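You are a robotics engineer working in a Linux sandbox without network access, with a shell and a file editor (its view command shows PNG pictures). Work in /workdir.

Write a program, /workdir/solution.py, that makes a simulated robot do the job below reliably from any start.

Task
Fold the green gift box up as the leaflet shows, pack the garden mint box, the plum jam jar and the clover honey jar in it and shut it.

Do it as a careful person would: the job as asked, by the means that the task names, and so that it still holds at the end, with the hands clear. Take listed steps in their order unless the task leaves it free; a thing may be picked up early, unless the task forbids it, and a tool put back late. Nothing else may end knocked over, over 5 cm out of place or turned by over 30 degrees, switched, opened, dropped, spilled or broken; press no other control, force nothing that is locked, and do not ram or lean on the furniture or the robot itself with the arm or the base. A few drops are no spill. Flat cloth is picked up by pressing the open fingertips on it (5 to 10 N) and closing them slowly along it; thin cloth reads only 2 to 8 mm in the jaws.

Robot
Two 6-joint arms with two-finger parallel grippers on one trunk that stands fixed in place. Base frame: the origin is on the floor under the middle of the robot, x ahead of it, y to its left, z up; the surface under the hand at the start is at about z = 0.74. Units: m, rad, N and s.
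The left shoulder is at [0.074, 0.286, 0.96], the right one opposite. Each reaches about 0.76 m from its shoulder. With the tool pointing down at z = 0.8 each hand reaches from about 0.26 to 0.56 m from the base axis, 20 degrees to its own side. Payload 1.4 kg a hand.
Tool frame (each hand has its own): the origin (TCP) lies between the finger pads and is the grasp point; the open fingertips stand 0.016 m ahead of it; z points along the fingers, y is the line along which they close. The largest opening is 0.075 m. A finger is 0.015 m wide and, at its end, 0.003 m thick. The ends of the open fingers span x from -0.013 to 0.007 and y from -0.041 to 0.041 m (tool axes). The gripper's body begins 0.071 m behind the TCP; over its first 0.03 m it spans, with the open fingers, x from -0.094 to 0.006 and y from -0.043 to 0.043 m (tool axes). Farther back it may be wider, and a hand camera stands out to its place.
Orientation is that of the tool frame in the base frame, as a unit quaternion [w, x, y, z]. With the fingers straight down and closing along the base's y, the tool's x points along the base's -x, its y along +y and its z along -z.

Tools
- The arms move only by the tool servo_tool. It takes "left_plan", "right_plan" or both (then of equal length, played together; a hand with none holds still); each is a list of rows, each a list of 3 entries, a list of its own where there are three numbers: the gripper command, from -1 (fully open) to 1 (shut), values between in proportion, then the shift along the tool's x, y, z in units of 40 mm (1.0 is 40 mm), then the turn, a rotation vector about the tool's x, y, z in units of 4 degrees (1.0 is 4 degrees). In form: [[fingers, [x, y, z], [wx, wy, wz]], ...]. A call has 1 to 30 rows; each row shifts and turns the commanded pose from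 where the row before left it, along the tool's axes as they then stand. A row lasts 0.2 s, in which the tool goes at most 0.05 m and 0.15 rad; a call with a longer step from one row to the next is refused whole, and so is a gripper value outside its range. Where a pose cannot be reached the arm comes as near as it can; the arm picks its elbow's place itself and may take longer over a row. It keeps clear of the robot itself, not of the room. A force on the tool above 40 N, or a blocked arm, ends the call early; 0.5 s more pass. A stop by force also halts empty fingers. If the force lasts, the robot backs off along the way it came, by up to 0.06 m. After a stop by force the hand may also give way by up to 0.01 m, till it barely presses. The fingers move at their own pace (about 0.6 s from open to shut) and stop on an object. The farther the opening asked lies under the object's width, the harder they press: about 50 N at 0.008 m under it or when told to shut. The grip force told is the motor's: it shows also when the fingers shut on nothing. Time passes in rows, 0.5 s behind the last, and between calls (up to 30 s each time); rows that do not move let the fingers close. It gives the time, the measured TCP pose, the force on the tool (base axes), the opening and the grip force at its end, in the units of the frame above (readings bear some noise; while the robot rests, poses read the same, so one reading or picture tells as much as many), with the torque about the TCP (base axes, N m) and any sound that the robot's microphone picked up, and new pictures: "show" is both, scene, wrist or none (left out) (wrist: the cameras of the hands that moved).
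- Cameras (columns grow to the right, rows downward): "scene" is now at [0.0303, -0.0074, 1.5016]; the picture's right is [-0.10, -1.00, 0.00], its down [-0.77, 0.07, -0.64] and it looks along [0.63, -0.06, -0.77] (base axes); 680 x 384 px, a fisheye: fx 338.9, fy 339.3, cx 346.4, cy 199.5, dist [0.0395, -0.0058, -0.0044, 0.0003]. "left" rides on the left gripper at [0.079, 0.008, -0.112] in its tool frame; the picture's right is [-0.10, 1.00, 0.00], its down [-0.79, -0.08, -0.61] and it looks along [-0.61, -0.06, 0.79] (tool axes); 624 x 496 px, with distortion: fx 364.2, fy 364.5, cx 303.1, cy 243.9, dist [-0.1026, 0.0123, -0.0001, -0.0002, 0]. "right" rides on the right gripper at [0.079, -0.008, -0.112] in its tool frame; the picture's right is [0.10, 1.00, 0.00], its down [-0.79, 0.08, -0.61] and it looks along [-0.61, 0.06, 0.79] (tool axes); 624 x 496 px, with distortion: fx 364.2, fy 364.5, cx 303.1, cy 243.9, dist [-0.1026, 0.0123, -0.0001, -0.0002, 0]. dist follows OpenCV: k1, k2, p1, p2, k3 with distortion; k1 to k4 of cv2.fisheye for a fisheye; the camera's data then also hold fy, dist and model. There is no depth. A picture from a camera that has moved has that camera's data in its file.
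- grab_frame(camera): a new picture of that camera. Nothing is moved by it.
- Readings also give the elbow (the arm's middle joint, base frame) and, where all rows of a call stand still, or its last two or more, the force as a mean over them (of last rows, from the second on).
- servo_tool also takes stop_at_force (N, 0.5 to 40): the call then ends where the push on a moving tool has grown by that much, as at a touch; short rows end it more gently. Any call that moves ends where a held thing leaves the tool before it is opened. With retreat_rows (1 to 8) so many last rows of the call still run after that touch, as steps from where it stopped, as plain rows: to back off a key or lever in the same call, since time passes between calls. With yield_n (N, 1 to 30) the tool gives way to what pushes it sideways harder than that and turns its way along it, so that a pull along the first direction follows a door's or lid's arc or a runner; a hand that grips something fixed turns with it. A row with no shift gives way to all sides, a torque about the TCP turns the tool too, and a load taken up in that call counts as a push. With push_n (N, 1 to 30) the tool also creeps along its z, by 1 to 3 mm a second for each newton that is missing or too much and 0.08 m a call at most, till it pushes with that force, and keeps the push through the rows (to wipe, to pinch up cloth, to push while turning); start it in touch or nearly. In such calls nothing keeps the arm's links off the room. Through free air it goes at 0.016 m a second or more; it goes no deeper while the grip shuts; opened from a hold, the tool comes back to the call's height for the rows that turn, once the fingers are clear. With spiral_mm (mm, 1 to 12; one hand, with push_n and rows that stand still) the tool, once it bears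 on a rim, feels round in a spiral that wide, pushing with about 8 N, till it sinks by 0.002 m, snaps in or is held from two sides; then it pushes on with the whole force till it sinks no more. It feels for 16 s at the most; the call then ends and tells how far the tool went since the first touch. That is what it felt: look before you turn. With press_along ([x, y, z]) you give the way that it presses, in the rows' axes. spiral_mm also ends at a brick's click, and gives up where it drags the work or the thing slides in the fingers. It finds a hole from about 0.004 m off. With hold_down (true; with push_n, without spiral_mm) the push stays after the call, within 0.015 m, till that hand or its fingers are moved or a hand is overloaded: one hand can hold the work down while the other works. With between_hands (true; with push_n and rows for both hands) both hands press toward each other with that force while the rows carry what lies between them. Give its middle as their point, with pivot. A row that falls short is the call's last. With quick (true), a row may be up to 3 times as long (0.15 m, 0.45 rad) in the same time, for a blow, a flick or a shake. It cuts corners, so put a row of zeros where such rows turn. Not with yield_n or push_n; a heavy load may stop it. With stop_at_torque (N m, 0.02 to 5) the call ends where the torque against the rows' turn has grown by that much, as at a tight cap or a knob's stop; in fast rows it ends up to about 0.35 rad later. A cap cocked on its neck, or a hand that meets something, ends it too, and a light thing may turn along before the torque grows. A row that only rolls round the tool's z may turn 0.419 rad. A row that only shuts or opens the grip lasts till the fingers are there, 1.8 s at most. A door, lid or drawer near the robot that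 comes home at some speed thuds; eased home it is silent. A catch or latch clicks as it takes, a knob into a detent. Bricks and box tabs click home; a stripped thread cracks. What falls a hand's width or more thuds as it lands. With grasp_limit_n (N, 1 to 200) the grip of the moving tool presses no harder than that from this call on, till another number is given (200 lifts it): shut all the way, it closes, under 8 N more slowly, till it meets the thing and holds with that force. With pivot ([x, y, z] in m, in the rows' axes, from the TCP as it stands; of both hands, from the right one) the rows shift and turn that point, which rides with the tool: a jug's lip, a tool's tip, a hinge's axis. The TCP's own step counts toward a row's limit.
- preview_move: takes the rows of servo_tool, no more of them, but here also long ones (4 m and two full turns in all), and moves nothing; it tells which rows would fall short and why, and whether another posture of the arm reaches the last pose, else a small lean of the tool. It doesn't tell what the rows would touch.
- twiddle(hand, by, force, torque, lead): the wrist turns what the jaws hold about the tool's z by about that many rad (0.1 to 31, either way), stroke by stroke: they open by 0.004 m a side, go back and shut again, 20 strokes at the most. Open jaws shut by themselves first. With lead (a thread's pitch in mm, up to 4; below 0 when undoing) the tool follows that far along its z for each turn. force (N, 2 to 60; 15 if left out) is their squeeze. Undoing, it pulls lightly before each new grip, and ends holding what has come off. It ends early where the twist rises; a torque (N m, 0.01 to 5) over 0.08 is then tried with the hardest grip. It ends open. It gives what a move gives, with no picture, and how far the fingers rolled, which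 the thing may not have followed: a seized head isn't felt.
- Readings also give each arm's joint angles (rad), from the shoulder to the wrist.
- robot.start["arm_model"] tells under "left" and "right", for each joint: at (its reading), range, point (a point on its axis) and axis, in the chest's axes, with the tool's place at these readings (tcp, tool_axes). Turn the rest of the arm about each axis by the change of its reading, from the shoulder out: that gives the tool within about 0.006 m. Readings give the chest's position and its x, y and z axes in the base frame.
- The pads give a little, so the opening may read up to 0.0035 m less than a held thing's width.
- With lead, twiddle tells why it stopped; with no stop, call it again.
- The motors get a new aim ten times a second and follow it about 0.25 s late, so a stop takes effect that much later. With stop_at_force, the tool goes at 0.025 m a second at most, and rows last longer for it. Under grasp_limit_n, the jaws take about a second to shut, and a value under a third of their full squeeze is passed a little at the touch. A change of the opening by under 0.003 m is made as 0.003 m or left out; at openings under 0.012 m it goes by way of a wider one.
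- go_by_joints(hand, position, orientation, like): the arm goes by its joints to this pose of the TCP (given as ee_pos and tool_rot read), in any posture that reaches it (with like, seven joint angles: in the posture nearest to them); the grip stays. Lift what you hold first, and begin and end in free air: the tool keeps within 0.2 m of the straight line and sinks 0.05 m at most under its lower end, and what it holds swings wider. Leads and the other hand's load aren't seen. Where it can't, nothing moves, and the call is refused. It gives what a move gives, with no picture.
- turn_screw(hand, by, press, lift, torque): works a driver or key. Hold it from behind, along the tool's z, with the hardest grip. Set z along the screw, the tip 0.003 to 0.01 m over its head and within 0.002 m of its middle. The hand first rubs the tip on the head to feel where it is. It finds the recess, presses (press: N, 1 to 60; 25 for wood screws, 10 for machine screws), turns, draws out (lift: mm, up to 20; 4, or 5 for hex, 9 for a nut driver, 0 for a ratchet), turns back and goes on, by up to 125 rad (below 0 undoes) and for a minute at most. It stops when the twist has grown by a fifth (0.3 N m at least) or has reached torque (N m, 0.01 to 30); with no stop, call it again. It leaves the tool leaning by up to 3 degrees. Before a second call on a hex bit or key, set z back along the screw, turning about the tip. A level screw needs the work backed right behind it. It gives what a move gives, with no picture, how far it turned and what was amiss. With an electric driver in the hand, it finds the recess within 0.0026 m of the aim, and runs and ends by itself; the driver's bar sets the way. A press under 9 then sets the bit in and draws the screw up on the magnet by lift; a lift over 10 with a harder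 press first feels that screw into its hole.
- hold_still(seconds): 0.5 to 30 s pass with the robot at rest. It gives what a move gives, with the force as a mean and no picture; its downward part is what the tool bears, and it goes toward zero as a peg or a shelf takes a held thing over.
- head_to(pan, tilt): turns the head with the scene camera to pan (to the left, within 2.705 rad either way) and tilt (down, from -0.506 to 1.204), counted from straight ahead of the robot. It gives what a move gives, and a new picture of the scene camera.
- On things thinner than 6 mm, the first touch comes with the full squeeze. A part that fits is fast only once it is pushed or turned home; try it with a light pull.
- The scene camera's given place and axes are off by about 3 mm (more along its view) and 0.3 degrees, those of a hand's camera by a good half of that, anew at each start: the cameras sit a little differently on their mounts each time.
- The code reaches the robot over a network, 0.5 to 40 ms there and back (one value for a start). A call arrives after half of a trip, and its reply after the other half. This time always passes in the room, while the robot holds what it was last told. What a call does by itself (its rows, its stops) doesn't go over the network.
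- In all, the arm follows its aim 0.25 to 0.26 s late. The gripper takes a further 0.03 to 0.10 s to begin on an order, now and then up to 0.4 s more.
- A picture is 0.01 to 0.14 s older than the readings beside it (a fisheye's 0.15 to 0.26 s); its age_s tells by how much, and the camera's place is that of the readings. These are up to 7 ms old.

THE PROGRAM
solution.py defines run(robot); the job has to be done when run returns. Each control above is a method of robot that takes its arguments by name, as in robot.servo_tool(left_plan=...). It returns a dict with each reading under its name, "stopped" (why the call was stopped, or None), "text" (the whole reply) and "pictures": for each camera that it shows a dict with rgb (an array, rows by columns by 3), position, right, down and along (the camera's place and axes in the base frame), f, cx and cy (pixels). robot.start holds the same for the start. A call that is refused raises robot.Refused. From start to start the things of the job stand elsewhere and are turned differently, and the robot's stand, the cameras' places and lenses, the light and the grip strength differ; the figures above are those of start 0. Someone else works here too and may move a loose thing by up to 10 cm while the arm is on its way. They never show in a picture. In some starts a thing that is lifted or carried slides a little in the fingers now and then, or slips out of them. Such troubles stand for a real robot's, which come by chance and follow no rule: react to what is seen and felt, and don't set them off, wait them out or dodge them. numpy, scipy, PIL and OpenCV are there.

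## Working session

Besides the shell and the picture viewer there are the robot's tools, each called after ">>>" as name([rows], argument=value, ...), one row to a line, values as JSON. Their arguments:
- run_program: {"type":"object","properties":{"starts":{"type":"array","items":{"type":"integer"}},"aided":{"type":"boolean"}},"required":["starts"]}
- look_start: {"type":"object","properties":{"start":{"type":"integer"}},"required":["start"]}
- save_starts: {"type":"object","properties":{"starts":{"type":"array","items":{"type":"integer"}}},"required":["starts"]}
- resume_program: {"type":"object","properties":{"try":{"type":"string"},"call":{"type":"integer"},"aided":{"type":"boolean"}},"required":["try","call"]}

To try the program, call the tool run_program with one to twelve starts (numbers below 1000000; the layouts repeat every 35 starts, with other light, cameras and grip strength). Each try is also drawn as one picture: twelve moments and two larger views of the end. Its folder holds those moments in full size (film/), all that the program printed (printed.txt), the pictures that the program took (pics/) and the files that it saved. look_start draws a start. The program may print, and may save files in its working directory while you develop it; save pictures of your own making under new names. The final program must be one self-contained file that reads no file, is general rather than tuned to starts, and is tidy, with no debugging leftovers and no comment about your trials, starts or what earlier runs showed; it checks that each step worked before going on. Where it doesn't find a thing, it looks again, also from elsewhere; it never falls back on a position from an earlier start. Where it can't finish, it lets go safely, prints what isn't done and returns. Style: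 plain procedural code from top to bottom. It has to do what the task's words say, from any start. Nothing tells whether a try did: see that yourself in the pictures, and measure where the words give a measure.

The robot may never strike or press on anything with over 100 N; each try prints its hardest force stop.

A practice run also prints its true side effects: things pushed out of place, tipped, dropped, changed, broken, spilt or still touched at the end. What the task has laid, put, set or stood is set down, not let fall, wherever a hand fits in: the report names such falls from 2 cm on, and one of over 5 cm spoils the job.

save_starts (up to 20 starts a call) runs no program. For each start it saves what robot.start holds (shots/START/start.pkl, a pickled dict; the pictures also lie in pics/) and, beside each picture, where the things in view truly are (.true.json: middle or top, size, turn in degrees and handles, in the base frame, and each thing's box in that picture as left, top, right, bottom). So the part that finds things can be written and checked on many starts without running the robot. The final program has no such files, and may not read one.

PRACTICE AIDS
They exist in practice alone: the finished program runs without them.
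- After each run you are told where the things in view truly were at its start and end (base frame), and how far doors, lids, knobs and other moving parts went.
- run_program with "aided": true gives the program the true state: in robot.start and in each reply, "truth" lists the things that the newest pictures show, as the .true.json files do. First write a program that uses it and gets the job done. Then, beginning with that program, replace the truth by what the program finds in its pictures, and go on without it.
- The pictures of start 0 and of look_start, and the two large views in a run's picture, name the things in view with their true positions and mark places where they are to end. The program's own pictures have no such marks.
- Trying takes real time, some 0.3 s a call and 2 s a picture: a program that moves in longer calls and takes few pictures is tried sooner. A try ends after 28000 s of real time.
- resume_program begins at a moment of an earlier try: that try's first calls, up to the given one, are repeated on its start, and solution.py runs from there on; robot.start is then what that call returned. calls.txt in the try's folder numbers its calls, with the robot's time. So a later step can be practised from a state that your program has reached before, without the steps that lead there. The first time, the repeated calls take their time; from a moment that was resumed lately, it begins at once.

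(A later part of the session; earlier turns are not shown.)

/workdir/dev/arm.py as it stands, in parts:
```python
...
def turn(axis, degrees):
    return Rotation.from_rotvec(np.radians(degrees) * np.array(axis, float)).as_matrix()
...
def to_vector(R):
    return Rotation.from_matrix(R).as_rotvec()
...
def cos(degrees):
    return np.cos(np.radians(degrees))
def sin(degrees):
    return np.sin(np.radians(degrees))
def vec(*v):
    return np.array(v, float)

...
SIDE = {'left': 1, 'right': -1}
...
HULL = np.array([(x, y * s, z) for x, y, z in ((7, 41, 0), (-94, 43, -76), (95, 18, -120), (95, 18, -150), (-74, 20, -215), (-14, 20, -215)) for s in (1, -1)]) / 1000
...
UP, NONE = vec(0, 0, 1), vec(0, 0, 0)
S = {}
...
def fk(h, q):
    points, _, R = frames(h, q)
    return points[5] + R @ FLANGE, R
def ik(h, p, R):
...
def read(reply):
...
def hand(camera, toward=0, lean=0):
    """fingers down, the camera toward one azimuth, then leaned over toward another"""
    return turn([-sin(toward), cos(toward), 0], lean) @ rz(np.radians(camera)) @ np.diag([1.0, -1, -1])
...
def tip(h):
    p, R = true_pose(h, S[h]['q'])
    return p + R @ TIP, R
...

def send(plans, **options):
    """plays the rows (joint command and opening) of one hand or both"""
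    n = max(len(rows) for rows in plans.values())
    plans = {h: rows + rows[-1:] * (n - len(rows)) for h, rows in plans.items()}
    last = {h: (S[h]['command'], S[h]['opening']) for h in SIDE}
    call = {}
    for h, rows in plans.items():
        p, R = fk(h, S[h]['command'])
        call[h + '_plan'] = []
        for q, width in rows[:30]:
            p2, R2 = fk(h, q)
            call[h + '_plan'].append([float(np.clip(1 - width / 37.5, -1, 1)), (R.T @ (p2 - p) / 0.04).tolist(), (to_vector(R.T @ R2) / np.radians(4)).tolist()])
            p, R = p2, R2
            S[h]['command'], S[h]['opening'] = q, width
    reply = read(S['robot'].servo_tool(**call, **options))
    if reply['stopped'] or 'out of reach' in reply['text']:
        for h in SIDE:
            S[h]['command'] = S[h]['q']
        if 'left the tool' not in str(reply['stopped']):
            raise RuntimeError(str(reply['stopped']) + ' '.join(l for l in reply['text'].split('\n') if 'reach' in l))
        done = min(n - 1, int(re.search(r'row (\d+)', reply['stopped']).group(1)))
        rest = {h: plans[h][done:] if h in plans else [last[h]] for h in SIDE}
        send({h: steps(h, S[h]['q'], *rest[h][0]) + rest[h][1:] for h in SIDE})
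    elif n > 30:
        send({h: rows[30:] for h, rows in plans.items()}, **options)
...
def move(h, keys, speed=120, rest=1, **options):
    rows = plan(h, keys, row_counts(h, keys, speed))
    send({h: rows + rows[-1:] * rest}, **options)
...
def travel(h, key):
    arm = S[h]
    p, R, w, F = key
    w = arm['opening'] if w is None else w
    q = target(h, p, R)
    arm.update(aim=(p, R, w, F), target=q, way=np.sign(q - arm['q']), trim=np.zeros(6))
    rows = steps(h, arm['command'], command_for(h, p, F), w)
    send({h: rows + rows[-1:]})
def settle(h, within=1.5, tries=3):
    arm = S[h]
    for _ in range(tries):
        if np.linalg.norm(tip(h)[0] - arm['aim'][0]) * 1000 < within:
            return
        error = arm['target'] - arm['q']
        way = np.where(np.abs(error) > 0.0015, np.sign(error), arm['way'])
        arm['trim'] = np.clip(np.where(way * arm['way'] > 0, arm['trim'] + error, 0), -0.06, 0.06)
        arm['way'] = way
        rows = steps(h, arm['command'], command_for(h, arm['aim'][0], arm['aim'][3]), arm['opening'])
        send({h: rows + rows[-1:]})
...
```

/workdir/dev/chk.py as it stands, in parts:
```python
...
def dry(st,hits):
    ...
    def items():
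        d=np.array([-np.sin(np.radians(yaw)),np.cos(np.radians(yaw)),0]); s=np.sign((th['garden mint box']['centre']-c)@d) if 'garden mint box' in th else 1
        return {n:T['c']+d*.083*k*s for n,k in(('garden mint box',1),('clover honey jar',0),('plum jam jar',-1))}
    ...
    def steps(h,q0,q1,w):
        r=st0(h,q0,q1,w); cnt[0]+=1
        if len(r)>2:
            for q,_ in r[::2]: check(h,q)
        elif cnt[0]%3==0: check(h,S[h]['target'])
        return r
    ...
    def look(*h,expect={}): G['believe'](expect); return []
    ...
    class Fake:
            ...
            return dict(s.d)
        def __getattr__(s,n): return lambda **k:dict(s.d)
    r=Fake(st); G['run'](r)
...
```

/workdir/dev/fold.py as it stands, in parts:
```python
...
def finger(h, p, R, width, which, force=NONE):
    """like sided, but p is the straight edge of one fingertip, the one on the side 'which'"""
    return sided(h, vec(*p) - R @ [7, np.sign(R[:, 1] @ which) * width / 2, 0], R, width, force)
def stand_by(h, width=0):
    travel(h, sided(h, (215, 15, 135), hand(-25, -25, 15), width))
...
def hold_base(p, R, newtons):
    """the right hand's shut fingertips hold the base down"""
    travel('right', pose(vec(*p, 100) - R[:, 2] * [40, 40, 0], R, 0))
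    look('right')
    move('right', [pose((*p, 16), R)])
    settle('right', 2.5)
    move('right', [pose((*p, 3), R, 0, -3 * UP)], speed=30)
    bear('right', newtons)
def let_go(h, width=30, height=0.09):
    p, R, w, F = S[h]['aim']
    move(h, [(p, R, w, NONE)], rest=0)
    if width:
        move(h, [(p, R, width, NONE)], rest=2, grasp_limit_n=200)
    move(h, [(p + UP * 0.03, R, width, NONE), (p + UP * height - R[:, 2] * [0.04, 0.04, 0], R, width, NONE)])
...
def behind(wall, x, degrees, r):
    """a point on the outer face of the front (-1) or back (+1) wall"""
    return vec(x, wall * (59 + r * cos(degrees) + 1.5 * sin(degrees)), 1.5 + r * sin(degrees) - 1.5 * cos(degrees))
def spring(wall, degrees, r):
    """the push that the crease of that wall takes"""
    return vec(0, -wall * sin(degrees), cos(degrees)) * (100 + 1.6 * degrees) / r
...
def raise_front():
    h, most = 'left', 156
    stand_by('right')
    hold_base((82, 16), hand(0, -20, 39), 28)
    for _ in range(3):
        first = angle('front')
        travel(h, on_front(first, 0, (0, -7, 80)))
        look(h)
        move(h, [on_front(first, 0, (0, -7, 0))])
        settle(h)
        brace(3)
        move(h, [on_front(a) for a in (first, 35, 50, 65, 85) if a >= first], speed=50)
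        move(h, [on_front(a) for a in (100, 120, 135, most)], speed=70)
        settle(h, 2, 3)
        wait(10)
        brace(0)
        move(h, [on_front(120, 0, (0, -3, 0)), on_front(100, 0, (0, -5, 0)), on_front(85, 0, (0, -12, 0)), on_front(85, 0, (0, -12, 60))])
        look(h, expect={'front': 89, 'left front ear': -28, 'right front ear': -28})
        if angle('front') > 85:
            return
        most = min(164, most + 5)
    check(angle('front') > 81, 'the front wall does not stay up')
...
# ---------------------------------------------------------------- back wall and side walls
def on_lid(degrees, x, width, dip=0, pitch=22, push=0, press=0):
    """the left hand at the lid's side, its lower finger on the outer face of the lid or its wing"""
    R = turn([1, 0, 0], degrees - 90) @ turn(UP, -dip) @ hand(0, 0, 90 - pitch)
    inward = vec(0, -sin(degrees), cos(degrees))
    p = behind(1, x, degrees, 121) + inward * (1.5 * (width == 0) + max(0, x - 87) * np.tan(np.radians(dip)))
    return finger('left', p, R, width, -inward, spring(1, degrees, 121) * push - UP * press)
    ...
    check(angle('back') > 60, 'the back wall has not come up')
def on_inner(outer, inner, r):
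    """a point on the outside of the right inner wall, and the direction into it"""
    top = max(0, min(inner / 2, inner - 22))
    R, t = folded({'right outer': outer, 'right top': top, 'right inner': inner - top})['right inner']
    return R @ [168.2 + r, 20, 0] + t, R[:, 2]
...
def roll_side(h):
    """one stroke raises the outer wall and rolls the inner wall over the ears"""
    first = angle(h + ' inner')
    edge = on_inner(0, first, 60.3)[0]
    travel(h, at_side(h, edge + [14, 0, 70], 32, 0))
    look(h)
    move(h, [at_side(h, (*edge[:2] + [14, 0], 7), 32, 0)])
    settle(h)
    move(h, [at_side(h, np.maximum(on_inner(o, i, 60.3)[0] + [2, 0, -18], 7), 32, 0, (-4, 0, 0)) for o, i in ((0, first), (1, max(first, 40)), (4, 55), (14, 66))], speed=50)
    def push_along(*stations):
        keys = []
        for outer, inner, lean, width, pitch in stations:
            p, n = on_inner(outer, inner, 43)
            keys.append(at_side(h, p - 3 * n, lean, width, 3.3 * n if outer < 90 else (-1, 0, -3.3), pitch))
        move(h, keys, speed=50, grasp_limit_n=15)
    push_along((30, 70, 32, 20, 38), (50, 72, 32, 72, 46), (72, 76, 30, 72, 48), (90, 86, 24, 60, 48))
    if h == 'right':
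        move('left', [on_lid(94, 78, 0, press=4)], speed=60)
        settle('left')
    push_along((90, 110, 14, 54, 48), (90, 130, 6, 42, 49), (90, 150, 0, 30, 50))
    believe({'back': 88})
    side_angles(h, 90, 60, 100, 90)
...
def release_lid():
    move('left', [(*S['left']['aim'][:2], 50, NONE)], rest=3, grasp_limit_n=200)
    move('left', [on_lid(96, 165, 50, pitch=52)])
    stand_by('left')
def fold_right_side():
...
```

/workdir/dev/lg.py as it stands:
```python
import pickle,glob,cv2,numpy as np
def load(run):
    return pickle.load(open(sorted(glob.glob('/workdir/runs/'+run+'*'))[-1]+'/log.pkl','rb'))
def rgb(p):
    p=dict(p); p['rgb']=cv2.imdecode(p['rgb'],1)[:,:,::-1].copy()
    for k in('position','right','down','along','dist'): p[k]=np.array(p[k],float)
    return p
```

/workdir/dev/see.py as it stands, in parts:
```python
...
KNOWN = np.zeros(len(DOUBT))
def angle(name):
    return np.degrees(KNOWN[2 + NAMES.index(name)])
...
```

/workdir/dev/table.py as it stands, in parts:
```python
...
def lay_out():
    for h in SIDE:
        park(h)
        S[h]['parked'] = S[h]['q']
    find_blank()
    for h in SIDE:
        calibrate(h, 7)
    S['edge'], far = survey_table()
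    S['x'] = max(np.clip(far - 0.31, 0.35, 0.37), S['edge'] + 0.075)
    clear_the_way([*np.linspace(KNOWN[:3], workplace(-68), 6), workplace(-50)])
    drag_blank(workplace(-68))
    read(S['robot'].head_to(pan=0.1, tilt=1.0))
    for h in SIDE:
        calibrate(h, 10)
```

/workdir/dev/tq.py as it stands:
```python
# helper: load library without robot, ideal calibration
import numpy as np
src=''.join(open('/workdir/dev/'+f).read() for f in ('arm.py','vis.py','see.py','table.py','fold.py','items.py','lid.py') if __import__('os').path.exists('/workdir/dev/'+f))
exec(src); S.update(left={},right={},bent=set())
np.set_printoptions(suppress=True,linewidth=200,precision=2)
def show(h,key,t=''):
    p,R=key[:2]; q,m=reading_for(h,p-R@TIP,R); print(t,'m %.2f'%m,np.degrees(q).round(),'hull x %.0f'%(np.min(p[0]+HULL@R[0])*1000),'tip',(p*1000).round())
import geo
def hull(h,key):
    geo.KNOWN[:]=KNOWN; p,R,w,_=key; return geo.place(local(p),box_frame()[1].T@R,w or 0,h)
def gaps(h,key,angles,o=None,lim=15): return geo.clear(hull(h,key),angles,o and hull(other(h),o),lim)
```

```bash
cd /workdir/dev && cat old/an7.py; W=130 ./pr 075_start5 . | tail -14; python3 - <<'E'
import pickle,glob
d=pickle.load(open(glob.glob('/workdir/runs/010*')[0]+'/pv.pkl','rb')); print(type(d),len(d)); print(d[0] if isinstance(d,list) else list(d.items())[0])
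E
W=130 ./pr 075 'table|^cal'
```

```text
import pickle
exec(open('base.py').read())
np.set_printoptions(suppress=True,linewidth=200,precision=3)
from scipy.optimize import least_squares
X,OK=pickle.load(open('pvx.pkl','rb'))
P=np.array([x[0] for x in X]); R=np.array([x[1] for x in X])
K=4
def dist(v,P,R):
    ds=[]; o=v[4*K:]
    for k in range(K):
        c=P+R@v[4*k:4*k+3]; r=v[4*k+3]
        d1=np.linalg.norm(np.maximum(0,np.c_[c[:,0]-o[0],np.abs(c[:,1])-o[1],np.abs(c[:,2]-o[2])-o[3]]),axis=1)-r
        d2=np.linalg.norm(np.c_[c[:,0]-0.06,c[:,1]-.3,np.maximum(0,c[:,2]-o[5])],axis=1)-r-o[4]
        ds+=[d1,d2]
    return np.array(ds)
best=None
rng=np.random.default_rng(0)
lo=np.r_[[-.1,-.08,-.3,0.02]*K,.05,.2,.7,0.0,0,.9]; hi=np.r_[[.1,.08,.02,0.14]*K,.2,.6,1,.2,.12,1.2]
for t in range(30):
    v0=np.clip(np.array([0,0,-0.02,.05, -.044,0.02,-.1,.08,-.044,-0.02,-.1,.08, -.044,0,-.18,.07, .12,.35,.87,.03,.06,.98])+rng.normal(0,.015,4*K+6),lo+1e-4,hi-1e-4)
    r=least_squares(lambda v:np.r_[dist(v,P,R).min(0),0.02*(v-v0)],v0,loss='soft_l1',f_scale=0.004,bounds=(lo,hi))
    if best is None or r.cost<best.cost: best=r
v=best.x; d=dist(v,P,R); print(v[:4*K].reshape(K,4),v[4*K:], np.percentile(d.min(0),[0,2,10,50,90,98,100]), np.bincount(d.argmin(0)))
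i=np.argsort(-d.min(0))[:12]; print(np.c_[P[i],R[i][:,:,2],R[i][:,:,0],d.min(0)[i]])
 pinch('front', (-35, -59), 180, 46, 13)
 ~~~~~^^^^^^^^^^^^^^^^^^^^^^^^^^^^^^^^^^
 File "solution.py", line 783, in pinch
 move(h, [key(R, d, -3, gap=length * cos(raised) + d, width=0, press=18)], rest=5, grasp_limit_n=14)
 ~~~~^^^^^^^^^^^^^^^^^^^^^^^^^^^^^^^^^^^^^^^^^^^^^^^^^^^^^^^^^^^^^^^^^^^^^^^^^^^^^^^^^^^^^^^^^^^^^^^
 File "solution.py", line 1079, in wrapped
 try: r=f(*a,**k)
 ~^^^^^^^^
 File "solution.py", line 209, in move
 send({h: rows + rows[-1:] * rest}, **options)
 ~~~~^^^^^^^^^^^^^^^^^^^^^^^^^^^^^^^^^^^^^^^^^
 File "solution.py", line 152, in send
 raise RuntimeError(str(reply['stopped']) + ' '.join(l for l in reply['text'].split('\n') if 'reach' in l))
RuntimeError: Noneleft hand out of reach, approached as far as the arm can: row 1 (row 1: the arm would meet the robot's body; sho
<class 'list'> 260
([(array([0.4       , 0.30032893, 0.79411907]), array([[-0.31241576, -0.9499395 , -0.00336638],
       [-0.94988068,  0.31235111,  0.01278599],
       [-0.01109442,  0.0071922 , -0.99991259]])), (array([0.39103448, 0.30032893, 0.79411907]), array([[-0.31241576, -0.9499395 , -0.00336638],
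       [-0.94988068,  0.31235111,  0.01278599],
       [-0.01109442,  0.0071922 , -0.99991259]])), (array([0.38206897, 0.30032893, 0.79411907]), array([[-0.31241576, -0.9499395 , -0.00336638],
       [-0.94988068,  0.31235111,  0.01278599],
       [-0.01109442,  0.0071922 , -0.99991259]])), (array([0.37310345, 0.30032893, 0.79411907]), array([[-0.31241576, -0.9499395 , -0.00336638],
       [-0.94988068,  0.31235111,  0.01278599],
       [-0.01109442,  0.0071922 , -0.99991259]])), (array([0.36413793, 0.30032893, 0.79411907]), array([[-0.31241576, -0.9499395 , -0.00336638],
       [-0.94988068,  0.31235111,  0.01278599],
       [-0.01109442,  0.0071922 , -0.99991259]])), (array([0.35517241, 0.30032893, 0.79411907]), array([[-0.31241576, -0.9499395 , -0.00336638],
       [-0.94988068,  0.31235111,  0.01278599],
       [-0.01109442,  0.0071922 , -0.99991259]])), (array([0.3462069 , 0.30032893, 0.79411907]), array([[-0.31241576, -0.9499395 , -0.00336638],
       [-0.94988068,  0.31235111,  0.01278599],
       [-0.01109442,  0.0071922 , -0.99991259]])), (array([0.33724138, 0.30032893, 0.79411907]), array([[-0.31241576, -0.9499395 , -0.00336638],
       [-0.94988068,  0.31235111,  0.01278599],
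       [-0.01109442,  0.0071922 , -0.99991259]])), (array([0.32827586, 0.30032893, 0.79411907]), array([[-0.31241576, -0.9499395 , -0.00336638],
       [-0.94988068,  0.31235111,  0.01278599],
       [-0.01109442,  0.0071922 , -0.99991259]])), (array([0.31931034, 0.30032893, 0.79411907]), array([[-0.31241576, -0.9499395 , -0.00336638],
       [-0.94988068,  0.31235111,  0.01278599],
       [-0.01109442,  0.0071922 , -0.99991259]])), (array([0.31034483, 0.30032893, 0.79411907]), array([[-0.31241576, -0.9499395 , -0.00336638],
       [-0.94988068,  0.31235111,  0.01278599],
       [-0.01109442,  0.0071922 , -0.99991259]])), (array([0.30137931, 0.30032893, 0.79411907]), array([[-0.31241576, -0.9499395 , -0.00336638],
       [-0.94988068,  0.31235111,  0.01278599],
       [-0.01109442,  0.0071922 , -0.99991259]])), (array([0.29241379, 0.30032893, 0.79411907]), array([[-0.31241576, -0.9499395 , -0.00336638],
       [-0.94988068,  0.31235111,  0.01278599],
       [-0.01109442,  0.0071922 , -0.99991259]])), (array([0.28344828, 0.30032893, 0.79411907]), array([[-0.31241576, -0.9499395 , -0.00336638],
       [-0.94988068,  0.31235111,  0.01278599],
       [-0.01109442,  0.0071922 , -0.99991259]])), (array([0.27448276, 0.30032893, 0.79411907]), array([[-0.31241576, -0.9499395 , -0.00336638],
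       [-0.94988068,  0.31235111,  0.01278599],
       [-0.01109442,  0.0071922 , -0.99991259]])), (array([0.26551724, 0.30032893, 0.79411907]), array([[-0.31241576, -0.9499395 , -0.00336638],
       [-0.94988068,  0.31235111,  0.01278599],
       [-0.01109442,  0.0071922 , -0.99991259]])), (array([0.25655172, 0.30032893, 0.79411907]), array([[-0.31241576, -0.9499395 , -0.00336638],
       [-0.94988068,  0.31235111,  0.01278599],
       [-0.01109442,  0.0071922 , -0.99991259]])), (array([0.24758621, 0.30032893, 0.79411907]), array([[-0.31241576, -0.9499395 , -0.00336638],
       [-0.94988068,  0.31235111,  0.01278599],
       [-0.01109442,  0.0071922 , -0.99991259]])), (array([0.23862069, 0.30032893, 0.79411907]), array([[-0.31241576, -0.9499395 , -0.00336638],
       [-0.94988068,  0.31235111,  0.01278599],
       [-0.01109442,  0.0071922 , -0.99991259]])), (array([0.22965517, 0.30032893, 0.79411907]), array([[-0.31241576, -0.9499395 , -0.00336638],
       [-0.94988068,  0.31235111,  0.01278599],
       [-0.01109442,  0.0071922 , -0.99991259]])), (array([0.22068966, 0.30032893, 0.79411907]), array([[-0.31241576, -0.9499395 , -0.00336638],
       [-0.94988068,  0.31235111,  0.01278599],
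       [-0.01109442,  0.0071922 , -0.99991259]])), (array([0.21172414, 0.30032893, 0.79411907]), array([[-0.31241576, -0.9499395 , -0.00336638],
       [-0.94988068,  0.31235111,  0.01278599],
       [-0.01109442,  0.0071922 , -0.99991259]])), (array([0.20275862, 0.30032893, 0.79411907]), array([[-0.31241576, -0.9499395 , -0.00336638],
       [-0.94988068,  0.31235111,  0.01278599],
       [-0.01109442,  0.0071922 , -0.99991259]])), (array([0.1937931 , 0.30032893, 0.79411907]), array([[-0.31241576, -0.9499395 , -0.00336638],
       [-0.94988068,  0.31235111,  0.01278599],
       [-0.01109442,  0.0071922 , -0.99991259]])), (array([0.18482759, 0.30032893, 0.79411907]), array([[-0.31241576, -0.9499395 , -0.00336638],
       [-0.94988068,  0.31235111,  0.01278599],
       [-0.01109442,  0.0071922 , -0.99991259]])), (array([0.17586207, 0.30032893, 0.79411907]), array([[-0.31241576, -0.9499395 , -0.00336638],
       [-0.94988068,  0.31235111,  0.01278599],
       [-0.01109442,  0.0071922 , -0.99991259]])), (array([0.16689655, 0.30032893, 0.79411907]), array([[-0.31241576, -0.9499395 , -0.00336638],
       [-0.94988068,  0.31235111,  0.01278599],
       [-0.01109442,  0.0071922 , -0.99991259]])), (array([0.15793103, 0.30032893, 0.79411907]), array([[-0.31241576, -0.9499395 , -0.00336638],
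       [-0.94988068,  0.31235111,  0.01278599],
       [-0.01109442,  0.0071922 , -0.99991259]])), (array([0.14896552, 0.30032893, 0.79411907]), array([[-0.31241576, -0.9499395 , -0.00336638],
       [-0.94988068,  0.31235111,  0.01278599],
       [-0.01109442,  0.0071922 , -0.99991259]])), (array([0.14      , 0.30032893, 0.79411907]), array([[-0.31241576, -0.9499395 , -0.00336638],
       [-0.94988068,  0.31235111,  0.01278599],
       [-0.01109442,  0.0071922 , -0.99991259]]))], "left hand would fall short: row 21, 22, 23, 24, 25, 26, 27, 28, 29, 30 (row 21: the arm would meet the robot's body; short by 0.005 m and 0.0 rad; no clear posture reaches the last pose from here)")
== 075_start26
cal l [-2 10 4] [0.2 -0.1 0.8 -3.3 1.4 -3.4] scene [1.1 -1.5 -1.5] [0.18 0.1 -0.08]
cal r [12 5 3] [0.7 2 0.6 1.2 3.2 2.2] scene [1.3 -0.6 -3] [0.13 0.18 0.02]
table [0.272 0.784]
cal l [-5 11 4] [-0.1 0.6 0.6 -3.1 1.7 -3.7] scene [1.4 -0.8 -3] [0.12 0.19 0.01]
cal r [13 6 -3] [0.5 0.2 0.4 1.7 2.9 2.1] scene [1.5 -0.8 -3.1] [0.12 0.2 -0.01]
== 075_start29
cal l [-4 5 5] [1.1 0.2 1.3 -2.9 2.9 -2] scene [-0.2 -0.1 1.2] [-0.18 0.15 -0.13]
cal r [-9 -2 -3] [0.1 0.3 -0.7 -2.8 -1.3 0.6] scene [-0.4 -1 2] [-0.15 0.14 -0.23]
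table [0.32 0.828]
cal l [-3 5 4] [1.2 0 1.2 -2.7 2.9 -2.1] scene [-0.4 -0.9 2.1] [-0.15 0.15 -0.24]
cal r [-11 -2 0] [-0 1 -0.9 -3.2 -1.1 0.5] scene [-0.4 -1 2.3] [-0.14 0.15 -0.26]
== 075_start5
cal l [-5 2 4] [0.4 -0.4 1.8 -2.9 1.1 1.5] scene [-0.2 -0.4 1] [-0.19 -0.05 0.06]
cal r [9 6 1] [0.6 -0.2 1.1 2 2.7 -0.2] scene [0.3 0.4 -0] [-0.23 0 0.15]
table [0.184 0.656]
cal l [-6 1 2] [0.4 -0.5 1.2 -2.3 1.2 1.6] scene [0.3 0.3 0] [-0.22 0 0.16]
cal r [11 4 -2] [1 -0.4 0 2.8 2.9 0.2] scene [0.2 0.5 -0] [-0.23 0 0.19]
== 075_start7
cal l [12 1 -1] [-0.7 -0.3 1.3 0.7 -2.4 -1.8] scene [0.5 1.3 -1.3] [-0.22 0.06 -0.13]
cal r [3 3 5] [0 0.7 1.4 -1.3 -0.5 -2.6] scene [0.7 1.5 -1.9] [-0.24 0.1 -0.12]
table [0.188 0.652]
cal l [12 1 -3] [-1 -0.1 1.1 1 -2.3 -2] scene [0.6 1.5 -2] [-0.22 0.12 -0.14]
cal r [3 3 3] [-0.1 0.5 0.7 -0.8 -0.5 -2.7] scene [0.6 1.3 -2.1] [-0.22 0.13 -0.17]
```

```bash
cd /workdir/dev && timeout 500 python3 old/an7.py 2>&1 | head -8; python3 - <<'E'
exec(open('/workdir/dev/tq.py').read())
from lg import load
log=load('075_start5'); n,name,kw,d=log[-1]; KNOWN[:]=d['known']; read(d)
p,R=fk('left',S['left']['q']); print(p.round(3),R.round(2),KNOWN[:3]); print(d['text'][:600]); print(kw['left_plan'][0])
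print(np.degrees(S['left']['q']))
E
```

```text
[[ 0.004 -0.041  0.008  0.03 ]
 [-0.03   0.022 -0.033  0.075]
 [-0.019 -0.036 -0.052  0.061]
 [ 0.089  0.009 -0.124  0.038]] [0.14  0.414 0.826 0.021 0.03  1.01 ] [-0.021 -0.012 -0.007  0.     0.006  0.011  0.018] [34  1 84  3 66  1 20 20]
[[ 0.275  0.268  0.784  0.356  0.136 -0.924  0.373 -0.928  0.007  0.018]
 [ 0.149  0.452  0.873 -0.324  0.549 -0.77  -0.463 -0.802 -0.376  0.014]
 [ 0.254  0.144  0.761  0.006  0.06  -0.998  0.321  0.945  0.059  0.013]
 [ 0.203  0.315  0.851 -0.228  0.387 -0.894 -0.608 -0.773 -0.179  0.012]
[0.24 0.21 0.76] [[-0.05  1.    0.01]
 [ 0.93  0.05 -0.37]
 [-0.37 -0.01 -0.93]] [ 0.34  0.17 -1.54]
time_s: 327.2
left_ee_pos: [0.2422, 0.2142, 0.7547]
left_tool_rot: [0.133, 0.675, 0.714, -0.133]
left_wrist_force: [-2.6, 2.0, 29.2]
left_torque: [-0.02, -0.22, 0.0]
left_width: 0.071
left_gripper_force: 8.5
left_joint angles: [0.344, 0.164, 0.0, 2.719, 0.113, 1.22, -1.147]
left_elbow: [0.1191, 0.279, 1.2201]
left hand out of reach, approached as far as the arm can: row 1 (row 1: the arm would meet the robot's body; short by 0.004 m and 0.0 rad)
right_ee_pos: [0.3401, -0.4788, 0.9781]
right_tool_rot: [0.156, 0.223, 0.962, -0.022]
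right_wrist_force: [1.0, -1.1, 0.3]
right_torque: [0.03, 0.05, -
[1.0, [-0.032228715171541474, -0.0915289600707857, -0.1139995499379834], [-0.08391937803574565, 0.013003562959134091, -0.0692624675138338]]
[-19.71   9.4  155.79   6.47  20.1   65.72]
```

```bash
cd /workdir/dev && python3 - <<'E'
s=open('arm.py').read()
old=s[s.index("def send(plans"):s.index("    reply = read(S['robot'].servo_tool")]
new='''def as_plan(h, rows):
    poses = [fk(h, q) for q in [S[h]['command'], *(q for q, _ in rows)]]
    return [[float(np.clip(1 - width / 37.5, -1, 1)), (R.T @ (p2 - p) / 0.04).tolist(), (to_vector(R.T @ R2) / np.radians(4)).tolist()]
            for (p, R), (p2, R2), (_, width) in zip(poses, poses[1:], rows)]
def clear_of_trunk(h, rows):
    """shifts the rows that would meet the robot's own body a little outward"""
    for _ in range(6):
        poses = [fk(h, q) for q, _ in rows]
        if min(np.min(p[0] + HULL @ R[0]) for p, R in poses[:30]) > 0.235:
            break
        text = S['robot'].preview_move(**{h + '_plan': as_plan(h, rows[:30])})['text']
        if "robot's body" not in text:
            break
        short = [int(number) - 1 for number in re.search(r'short: rows? ([\\d, ]+)', text).group(1).split(',')]
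        shifted = [S[h]['command']] + [ik(h, p + [0.005 * (i in short), 0, 0], R)[0] for i, (p, R) in enumerate(poses)]
        rows = [row for a, b, (_, width) in zip(shifted, shifted[1:], rows) for row in steps(h, a, b, width)]
    return rows
def send(plans, **options):
    """plays the rows (joint command and opening) of one hand or both"""
    plans = {h: clear_of_trunk(h, rows) for h, rows in plans.items()}
    n = max(len(rows) for rows in plans.values())
    plans = {h: rows + rows[-1:] * (n - len(rows)) for h, rows in plans.items()}
    last = {h: (S[h]['command'], S[h]['opening']) for h in SIDE}
    call = {h + '_plan': as_plan(h, rows[:30]) for h, rows in plans.items()}
    for h, rows in plans.items():
        S[h]['command'], S[h]['opening'] = rows[:30][-1]
'''
s=s.replace(old,new)
s=s.replace("""        if np.linalg.norm(tip(h)[0] - arm['aim'][0]) * 1000 < within:""","""        if np.linalg.norm(tip(h)[0] - arm['aim'][0]) * 1000 < within or np.linalg.norm(arm['force']) > 20:""")
open('arm.py','w').write(s)

s=open('table.py').read()
s=s.replace("np.clip(far - 0.31, 0.35, 0.37)","np.clip(far - 0.3, 0.355, 0.375)")
open('table.py','w').write(s)

s=open('fold.py').read()
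s=s.replace("hold_base((82, 16), hand(0, -20, 39), 28)","hold_base((79, 32), hand(-12, -12, 37), 27)")
old=s[s.index("def on_lid("):s.index("def on_inner(")]
new='''def on_lid(degrees, x, width, dip=0, above=0, push=0, press=0, pitch=None):
    """the left hand at the lid's side, its lower finger at the outer face of the lid or its wing"""
    pitch = np.interp(degrees, (20, 37, 50, 65, 77), (-20, 2, 11, 19, 22)) if pitch is None else pitch
    R = turn([1, 0, 0], degrees - 90) @ turn(UP, -dip) @ hand(0, 0, 90 - pitch)
    inward = vec(0, -sin(degrees), cos(degrees))
    p = behind(1, x, degrees, 121) + inward * (above + 1.5 * (width == 0))
    return finger('left', p, R, width, -inward, spring(1, degrees, 121) * push - UP * press)
def on_wing_root(degrees, width=0, push=1):
    dip = np.interp(degrees, (0, 24, 50, 77), (28, 25, 14, 6))
    return on_lid(degrees, 102, width, dip, 15 * np.tan(np.radians(dip)), push)
def grip_wing():
    """the left hand's lower finger goes under the raised wing, and the jaws take it"""
    h = 'left'
    look(h, expect={'left wing': angle('left wing')})
    back, dip = max(0, angle('back')), np.clip(angle('left wing') + 6, 28, 42)
    def low(x, above, press=0):
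        return on_lid(back, x, 40, dip, above, press=press)
    move(h, [low(165, 9)])
    settle(h, 2.5)
    move(h, [low(160, 3, 3), low(125, 3, 2)], speed=40, rest=0)
    move(h, [low(102, 7)], speed=40)
    settle(h, 3)
    move(h, [low(102, 8)[:2] + (8, NONE), on_wing_root(back + 1, push=0)], speed=60, rest=4, grasp_limit_n=30)
    return S[h]['width'] > 1
def raise_back():
    """the left hand lifts the lid by its wing, which brings the back wall up, and takes hold of the lid"""
    h = 'left'
    hold_base((-5, 30), hand(0, -30, 36), 16)
    for _ in range(3):
        travel(h, on_lid(max(0, angle('back')), 175, 40, 28, 80))
        if grip_wing():
            first = angle('back')
            move(h, [on_wing_root(max(a, first), push=push) for a, push in ((4, 2), (14, 2), (22, 1))], speed=70)
            settle(h, 3)
            move(h, [on_wing_root(max(a, first)) for a in (22, 30, 37, 50, 65, 77, 90)], speed=60, grasp_limit_n=8)
            settle(h, 3)
            move(h, [on_wing_root(77, push=0.5)], speed=60)
            look(expect={'back': 77, 'left wing': 6})
            move(h, [on_wing_root(77, 22, 0.5)], rest=2)
            move(h, [on_lid(77, 74, 22, 3, push=0.5)], speed=50)
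            settle(h, 3)
            move(h, [on_lid(77, 74, 0, push=0.5)], rest=5, grasp_limit_n=30)
            look(expect={'back': 77, 'lid': 0, 'left wing': 3})
            if S[h]['width'] > 1 and angle('back') > 65:
                move(h, [on_lid(77, 74, 0, press=4)])
                let_go('right', 0, 0.11)
                stand_by('right')
                return
        release_lid()
        look(h, expect={'back': 25, 'left wing': 25})
    raise RuntimeError('the back wall does not come up')
'''
s=s.replace(old,new)
s=s.replace("on_lid(94, 78, 0, press=4)","on_lid(94, 74, 0, press=4)")
s=s.replace("""    move('left', [on_lid(96, 165, 50, pitch=52)])
    stand_by('left')""","""    degrees = angle('back')
    move('left', [on_lid(degrees + 6, 165, 50, 28 * cos(degrees), pitch=np.interp(degrees, (0, 80), (-20, 52)))])
    stand_by('left')""")
s=s.replace("""    move('left', [(*S['left']['aim'][:2], 50, NONE)], rest=3""","""    move('left', [(*S['left']['aim'][:2], 50, NONE)], rest=3""")
open('fold.py','w').write(s)
s=open('chk.py').read()
s=s.replace("""        def __getattr__(s,n): return lambda **k:dict(s.d)""","""        def __getattr__(s,n): return lambda **k:dict(s.d)""")
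open('chk.py','w').write(s)
E
./mk left && python3 chk.py 7 29 f 2>&1 | grep -v 'latch_side\|genexpr\|clove'
```

```text
7 tray shift -0.11 to -0.27
29 tray shift -0.03 to -0.29
7 sim time, calls [428. 216.]
29 sim time, calls [423. 216.]
flip_back_ear:13<fold_back_ears:3 l.plate/table 8@29, l.plate/base 7@29
travel:6<fold_front_ear:9 l.f-/BODY 190@7
grip_wing:12<raise_back:6 l.plate/table 6@29
carry:10<fold_left_side:4 r.plate/lid 0@7, r.plate/right wing 0@7, r.motor/tuck 1@7, r.plate/tuck 9@7
carry:12<fold_left_side:4 r.plate/lid 0@7, r.plate/right wing 0@7, r.motor/tuck 1@7
raise_front:12 hands 22@29
```

>>> run_program(starts=[5,42,61,20], aided=true)

```text
start 5: the program ran to its end; ended at 719 s after 593 calls; force stops 1, the hardest at 65 N; side effects: gift box right side is still touched; gift box right inner is still touched; gift box left inner is still touched; gift box left roll is still touched; picture: runs/076_start5/film.png
truly, at the start (base frame, m): green gift box middle [0.359, 0.138, 0.741], turned -82.0 degrees; garden mint box middle [0.359, -0.195, 0.758], turned 62.0 degrees; green gift box inside top [0.363, 0.138, 0.743], turned -82.0 degrees; plum jam jar middle [0.505, -0.274, 0.764], turned 62.0 degrees; clover honey jar middle [0.432, -0.234, 0.764], turned 62.0 degrees; green gift box front wall middle [0.27, 0.125, 0.741], turned to 0.0 degrees (shut 90.0, open 0.0); green gift box right front ear middle [0.288, 0.005, 0.741], turned to -0.0 degrees (shut 90.0, open 0.0); green gift box right outer wall middle [0.378, 0.009, 0.741], turned to -0.0 degrees (shut 90.0, open 0.0); green gift box right wall top middle [0.383, -0.026, 0.741], turned to 0.0 degrees (shut 90.0, open 0.0); green gift box back wall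 middle [0.449, 0.151, 0.741], turned to -0.0 degrees (shut 90.0, open 0.0); preserves tray middle [0.43, -0.233, 0.745], turned 62.0 degrees; green gift box right back ear middle [0.465, 0.03, 0.741], turned to 0.0 degrees (shut 90.0, open 0.0); green gift box right inner wall middle [0.388, -0.06, 0.741], turned to 0.0 degrees (shut 90.0, open 0.0); green gift box left front ear middle [0.253, 0.245, 0.741], turned to -0.0 degrees (shut 90.0, open 0.0); green gift box left outer wall middle [0.34, 0.266, 0.741], turned to -0.0 degrees (shut 90.0, open 0.0); green gift box left back ear middle [0.43, 0.27, 0.741], turned to 0.0 degrees (shut 90.0, open 0.0)
truly, at the end (base frame, m): green gift box middle [0.45, 0.148, 0.741], turned -96.0 degrees; green gift box inside top [0.454, 0.147, 0.743], turned -96.0 degrees; green gift box left inner wall middle [0.459, 0.23, 0.782], turned to 132.1 degrees (shut 90.0, open 0.0); green gift box right outer wall middle [0.439, 0.05, 0.773], turned to 90.3 degrees (shut 90.0, open 0.0); green gift box right inner wall middle [0.44, 0.057, 0.773], turned to 88.9 degrees (shut 90.0, open 0.0); green gift box left outer wall middle [0.461, 0.245, 0.773], turned to 90.0 degrees (shut 90.0, open 0.0); green gift box right wall top middle [0.44, 0.054, 0.804], turned to 91.5 degrees (shut 90.0, open 0.0); green gift box left back ear middle [0.494, 0.239, 0.772], turned to 89.6 degrees (shut 90.0, open 0.0); green gift box right front ear middle [0.407, 0.057, 0.772], turned to 89.9 degrees (shut 90.0, open 0.0); green gift box left wall top middle [0.461, 0.244, 0.808], turned to 24.3 degrees (shut 90.0, open 0.0); green gift box right back ear middle [0.473, 0.05, 0.772], turned to 89.9 degrees (shut 90.0, open 0.0); green gift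 box left front ear middle [0.428, 0.246, 0.772], turned to 89.6 degrees (shut 90.0, open 0.0); green gift box left lid wing middle [0.508, 0.242, 0.864], turned to 56.3 degrees (shut 90.0, open 0.0); green gift box back wall middle [0.509, 0.141, 0.773], turned to 88.8 degrees (shut 90.0, open 0.0); green gift box front wall middle [0.391, 0.154, 0.773], turned to 89.4 degrees (shut 90.0, open 0.0); green gift box right lid wing middle [0.503, 0.031, 0.862], turned to 0.5 degrees (shut 90.0, open 0.0)
truly, parts that move: green gift box front wall turns from 90 (shut) to 0 (open) degrees: 0 at the start, 0 to 152.5 on the way, 89.4 at the end; green gift box right front ear turns from 90 (shut) to 0 (open) degrees: -0 at the start, -50.3 to 155.5 on the way, 89.9 at the end; green gift box right outer wall turns from 90 (shut) to 0 (open) degrees: -0 at the start, -0.1 to 90.5 on the way, 90.3 at the end; green gift box right wall top turns from 90 (shut) to 0 (open) degrees: 0 at the start, -0.6 to 91.5 on the way, 91.5 at the end; green gift box back wall turns from 90 (shut) to 0 (open) degrees: -0 at the start, -0.1 to 91.3 on the way, 88.8 at the end; green gift box right back ear turns from 90 (shut) to 0 (open) degrees: 0 at the start, 0 to 149.9 on the way, 89.9 at the end; green gift box right inner wall turns from 90 (shut) to 0 (open) degrees: 0 at the start, 0 to 135.6 on the way, 88.9 at the end; green gift box left front ear turns from 90 (shut) to 0 (open) degrees: -0 at the start, -45.5 to 154.1 on the way, 89.6 at the end
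t('\n') if 'reach' in l))
RuntimeError: stopped in row 1 (left hand): the force on the tool passed its limit at 65 N (the readings are from after the stop); the commanded pose is now the measured one

start 42: the program ran to its end; ended at 482 s after 380 calls; force stops 1, the hardest at 41 N; side effects: gift tray was pushed out of place; gift box is still touched; gift box front is still touched; picture: runs/076_start42/film.png
truly, at the start (base frame, m): green gift box middle [0.343, 0.3, 0.741], turned -101.0 degrees; garden mint box middle [0.371, -0.236, 0.758], turned -172.0 degrees; green gift box inside top [0.346, 0.299, 0.743], turned -101.0 degrees; plum jam jar middle [0.348, -0.072, 0.764], turned -172.0 degrees; clover honey jar middle [0.36, -0.154, 0.764], turned -172.0 degrees; green gift box right outer wall middle [0.318, 0.172, 0.741], turned to -0.0 degrees (shut 90.0, open 0.0); green gift box right wall top middle [0.311, 0.138, 0.741], turned to 0.0 degrees (shut 90.0, open 0.0); green gift box right back ear middle [0.407, 0.164, 0.741], turned to 0.0 degrees (shut 90.0, open 0.0); green gift box right front ear middle [0.232, 0.198, 0.741], turned to -0.0 degrees (shut 90.0, open 0.0); green gift box right inner wall middle [0.305, 0.104, 0.741], turned to 0.0 degrees (shut 90.0, open 0.0); preserves tray middle [0.36, -0.156, 0.745], turned -172.0 degrees; green gift box back wall middle [0.432, 0.283, 0.741], turned to -0.0 degrees (shut 90.0, open 0.0); green gift box front wall middle [0.254, 0.317, 0.741], turned to 0.0 degrees (shut 90.0, open 0.0); green gift box right lid wing middle [0.498, 0.157, 0.741], turned to 0.0 degrees (shut 90.0, open 0.0); green gift box lid middle [0.519, 0.266, 0.741], turned to -0.0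 degrees (shut 90.0, open 0.0); green gift box left outer wall middle [0.367, 0.428, 0.741], turned to -0.0 degrees (shut 90.0, open 0.0)
truly, at the end (base frame, m): green gift box middle [0.364, 0.183, 0.741], turned -98.0 degrees; garden mint box middle [0.369, -0.345, 0.758], turned -175.0 degrees; green gift box inside top [0.368, 0.182, 0.743], turned -98.0 degrees; plum jam jar middle [0.355, -0.18, 0.764], turned -175.0 degrees; clover honey jar middle [0.362, -0.263, 0.764], turned -175.0 degrees; green gift box front wall middle [0.331, 0.188, 0.76], turned to 144.7 degrees (shut 90.0, open 0.0); green gift box right outer wall middle [0.346, 0.054, 0.741], turned to 0.0 degrees (shut 90.0, open 0.0); green gift box right back ear middle [0.439, 0.074, 0.768], turned to 86.3 degrees (shut 90.0, open 0.0); green gift box right front ear middle [0.307, 0.071, 0.767], turned to -22.2 degrees (shut 90.0, open 0.0); green gift box right wall top middle [0.341, 0.02, 0.742], turned to 0.2 degrees (shut 90.0, open 0.0); green gift box back wall middle [0.454, 0.17, 0.742], turned to 0.0 degrees (shut 90.0, open 0.0); green gift box right inner wall middle [0.336, -0.011, 0.755], turned to 25.5 degrees (shut 90.0, open 0.0); green gift box left front ear middle [0.342, 0.307, 0.767], turned to -22.2 degrees (shut 90.0, open 0.0); green gift box left outer wall middle [0.383, 0.311, 0.742], turned to 0.0 degrees (shut 90.0, open 0.0); green gift box right lid wing middle [0.527, 0.047, 0.742], turned to 0.4 degrees (shut 90.0, open 0.0); green gift box left back ear middle [0.467, 0.265, 0.768], turned to 86.8 degrees (shut 90.0, open 0.0)
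truly, parts that move: green gift box right outer wall turns from 90 (shut) to 0 (open) degrees: -0 at the start, -0.1 to 0.2 on the way, 0 at the end; green gift box right wall top turns from 90 (shut) to 0 (open) degrees: 0 at the start, -0.4 to 0.3 on the way, 0.2 at the end; green gift box right back ear turns from 90 (shut) to 0 (open) degrees: 0 at the start, 0 to 149 on the way, 86.3 at the end; green gift box right front ear turns from 90 (shut) to 0 (open) degrees: -0 at the start, -22.2 to 0.1 on the way, -22.2 at the end; green gift box right inner wall turns from 90 (shut) to 0 (open) degrees: 0 at the start, 0 to 57.7 on the way, 25.5 at the end; green gift box back wall turns from 90 (shut) to 0 (open) degrees: -0 at the start, -0.2 to 0.3 on the way, 0 at the end; green gift box front wall turns from 90 (shut) to 0 (open) degrees: 0 at the start, 0 to 144.7 on the way, 144.7 at the end; green gift box right lid wing turns from 90 (shut) to 0 (open) degrees: 0 at the start, 0 to 0.4 on the way, 0.4 at the end
t('\n') if 'reach' in l))
RuntimeError: stopped in row 7 (left hand): the force on the tool passed its limit at 41 N (the readings are from after the stop); the commanded pose is now the measured one

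start 61: the program ran to its end; ended at 494 s after 373 calls; force stops 1, the hardest at 40 N; side effects: gift tray was pushed out of place; picture: runs/076_start61/film.png
truly, at the start (base frame, m): green gift box middle [0.489, 0.353, 0.741], turned -135.0 degrees; garden mint box middle [0.372, 0.013, 0.758], turned 56.0 degrees; green gift box inside top [0.492, 0.35, 0.743], turned -135.0 degrees; plum jam jar middle [0.51, -0.08, 0.764], turned 56.0 degrees; clover honey jar middle [0.441, -0.033, 0.764], turned 56.0 degrees; green gift box right front ear middle [0.341, 0.329, 0.741], turned to -0.0 degrees (shut 90.0, open 0.0); green gift box right inner wall middle [0.35, 0.211, 0.741], turned to 0.0 degrees (shut 90.0, open 0.0); green gift box right wall top middle [0.374, 0.235, 0.741], turned to 0.0 degrees (shut 90.0, open 0.0); green gift box right outer wall middle [0.398, 0.26, 0.741], turned to -0.0 degrees (shut 90.0, open 0.0); green gift box right back ear middle [0.468, 0.204, 0.741], turned to 0.0 degrees (shut 90.0, open 0.0); green gift box front wall middle [0.425, 0.416, 0.741], turned to 0.0 degrees (shut 90.0, open 0.0); green gift box back wall middle [0.554, 0.289, 0.741], turned to -0.0 degrees (shut 90.0, open 0.0); green gift box right lid wing middle [0.54, 0.148, 0.741], turned to 0.0 degrees (shut 90.0, open 0.0); green gift box left front ear middle [0.511, 0.502, 0.741], turned to -0.0 degrees (shut 90.0, open 0.0); green gift box lid middle [0.617, 0.227, 0.741], turned to -0.0 degrees (shut 90.0, open 0.0); preserves tray middle [0.439, -0.032, 0.745], turned 56.0 degrees
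truly, at the end (base frame, m): green gift box middle [0.372, 0.159, 0.742], turned -91.0 degrees; garden mint box middle [0.37, -0.199, 0.758], turned 57.0 degrees; green gift box inside top [0.376, 0.158, 0.743], turned -91.0 degrees; green gift box right outer wall middle [0.369, 0.029, 0.742], turned to 0.3 degrees (shut 90.0, open 0.0); green gift box right back ear middle [0.459, 0.06, 0.768], turned to 87.0 degrees (shut 90.0, open 0.0); green gift box right wall top middle [0.368, -0.006, 0.742], turned to -0.7 degrees (shut 90.0, open 0.0); green gift box right inner wall middle [0.368, -0.039, 0.753], turned to 20.9 degrees (shut 90.0, open 0.0); green gift box back wall middle [0.463, 0.157, 0.741], turned to -0.0 degrees (shut 90.0, open 0.0); green gift box right front ear middle [0.282, 0.039, 0.752], turned to -0.0 degrees (shut 90.0, open 0.0); green gift box left inner wall middle [0.376, 0.354, 0.755], turned to 26.3 degrees (shut 90.0, open 0.0); green gift box front wall middle [0.284, 0.16, 0.753], turned to 20.7 degrees (shut 90.0, open 0.0); green gift box right lid wing middle [0.55, 0.044, 0.742], turned to 0.1 degrees (shut 90.0, open 0.0); green gift box left wall top middle [0.375, 0.323, 0.742], turned to -0.2 degrees (shut 90.0, open 0.0); green gift box left outer wall middle [0.375, 0.289, 0.742], turned to 0.0 degrees (shut 90.0, open 0.0); green gift box lid middle [0.551, 0.155, 0.742], turned to 0.1 degrees (shut 90.0, open 0.0); green gift box left back ear middle [0.463, 0.253, 0.768], turned to 87.5 degrees (shut 90.0, open 0.0)
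truly, parts that move: green gift box right front ear turns from 90 (shut) to 0 (open) degrees: -0 at the start, -0 to -0 on the way, -0 at the end; green gift box right inner wall turns from 90 (shut) to 0 (open) degrees: 0 at the start, 0 to 58.2 on the way, 20.9 at the end; green gift box right wall top turns from 90 (shut) to 0 (open) degrees: 0 at the start, -1 to 0.2 on the way, -0.7 at the end; green gift box right outer wall turns from 90 (shut) to 0 (open) degrees: -0 at the start, -0.1 to 0.3 on the way, 0.3 at the end; green gift box right back ear turns from 90 (shut) to 0 (open) degrees: 0 at the start, 0 to 149 on the way, 87 at the end; green gift box front wall turns from 90 (shut) to 0 (open) degrees: 0 at the start, 0 to 50 on the way, 20.7 at the end; green gift box back wall turns from 90 (shut) to 0 (open) degrees: -0 at the start, -0.2 to 0.6 on the way, -0 at the end; green gift box right lid wing turns from 90 (shut) to 0 (open) degrees: 0 at the start, 0 to 0.1 on the way, 0.1 at the end
('\n') if 'reach' in l))
RuntimeError: stopped in row 4 (right hand): the force on the tool passed its limit at 40 N (the readings are from after the stop); the commanded pose is now the measured one

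start 20: the program ran to its end; ended at 228 s after 213 calls; force stops 0; side effects: gift tray was pushed out of place; picture: runs/076_start20/film.png
truly, at the start (base frame, m): green gift box middle [0.406, 0.081, 0.741], turned -40.0 degrees; garden mint box middle [0.464, -0.195, 0.758], turned -68.0 degrees; green gift box inside top [0.409, 0.084, 0.743], turned -40.0 degrees; plum jam jar middle [0.31, -0.257, 0.764], turned -68.0 degrees; clover honey jar middle [0.387, -0.226, 0.764], turned -68.0 degrees; green gift box left front ear middle [0.256, 0.091, 0.741], turned to -0.0 degrees (shut 90.0, open 0.0); preserves tray middle [0.389, -0.225, 0.745], turned -68.0 degrees; green gift box front wall middle [0.348, 0.012, 0.741], turned to 0.0 degrees (shut 90.0, open 0.0); green gift box left outer wall middle [0.307, 0.165, 0.741], turned to -0.0 degrees (shut 90.0, open 0.0); green gift box left wall top middle [0.28, 0.187, 0.741], turned to -0.0 degrees (shut 90.0, open 0.0); green gift box left inner wall middle [0.254, 0.209, 0.741], turned to 0.0 degrees (shut 90.0, open 0.0); green gift box right front ear middle [0.442, -0.065, 0.741], turned to -0.0 degrees (shut 90.0, open 0.0); green gift box left back ear middle [0.371, 0.227, 0.741], turned to 0.0 degrees (shut 90.0, open 0.0); green gift box back wall middle [0.465, 0.15, 0.741], turned to -0.0 degrees (shut 90.0, open 0.0); green gift box right outer wall middle [0.506, -0.003, 0.741], turned to -0.0 degrees (shut 90.0, open 0.0); green gift box right wall top middle [0.533, -0.025, 0.741], turned to 0.0 degrees (shut 90.0, open 0.0)
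truly, at the end (base frame, m): green gift box middle [0.373, 0.169, 0.742], turned -86.0 degrees; garden mint box middle [0.466, -0.245, 0.758], turned -68.0 degrees; green gift box inside top [0.377, 0.169, 0.743], turned -86.0 degrees; plum jam jar middle [0.312, -0.308, 0.764], turned -68.0 degrees; clover honey jar middle [0.389, -0.277, 0.764], turned -68.0 degrees; green gift box left inner wall middle [0.359, 0.368, 0.742], turned to 0.0 degrees (shut 90.0, open 0.0); green gift box left wall top middle [0.361, 0.333, 0.742], turned to 0.1 degrees (shut 90.0, open 0.0); green gift box left outer wall middle [0.364, 0.299, 0.741], turned to -0.0 degrees (shut 90.0, open 0.0); green gift box left front ear middle [0.275, 0.283, 0.742], turned to 0.0 degrees (shut 90.0, open 0.0); preserves tray middle [0.391, -0.276, 0.745], turned -68.0 degrees; green gift box left back ear middle [0.453, 0.296, 0.742], turned to 0.0 degrees (shut 90.0, open 0.0); green gift box left lid wing middle [0.545, 0.292, 0.742], turned to 0.0 degrees (shut 90.0, open 0.0); green gift box front wall middle [0.283, 0.162, 0.742], turned to 0.0 degrees (shut 90.0, open 0.0); green gift box back wall middle [0.464, 0.176, 0.741], turned to -0.0 degrees (shut 90.0, open 0.0); green gift box lid middle [0.552, 0.182, 0.741], turned to -0.0 degrees (shut 90.0, open 0.0)
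truly, parts that move: green gift box left front ear turns from 90 (shut) to 0 (open) degrees: -0 at the start, -0 to -0 on the way, 0 at the end; green gift box front wall turns from 90 (shut) to 0 (open) degrees: 0 at the start, 0 to 0 on the way, 0 at the end; green gift box left outer wall turns from 90 (shut) to 0 (open) degrees: -0 at the start, -0 to -0 on the way, -0 at the end; green gift box left wall top turns from 90 (shut) to 0 (open) degrees: -0 at the start, -0 to 0.1 on the way, 0.1 at the end; green gift box left inner wall turns from 90 (shut) to 0 (open) degrees: 0 at the start, 0 to 0 on the way, 0 at the end; green gift box right front ear turns from 90 (shut) to 0 (open) degrees: -0 at the start, -0 to -0 on the way, 0 at the end; green gift box left back ear turns from 90 (shut) to 0 (open) degrees: 0 at the start, 0 to 0 on the way, 0 at the end; green gift box back wall turns from 90 (shut) to 0 (open) degrees: -0 at the start, -0 to -0 on the way, -0 at the end
~~~^^^^^^^^^^^^^^^^
  File "solution.py", line 703, in drag_blank
    raise RuntimeError('the blank cannot be brought to a working place')
RuntimeError: the blank cannot be brought to a working place
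```

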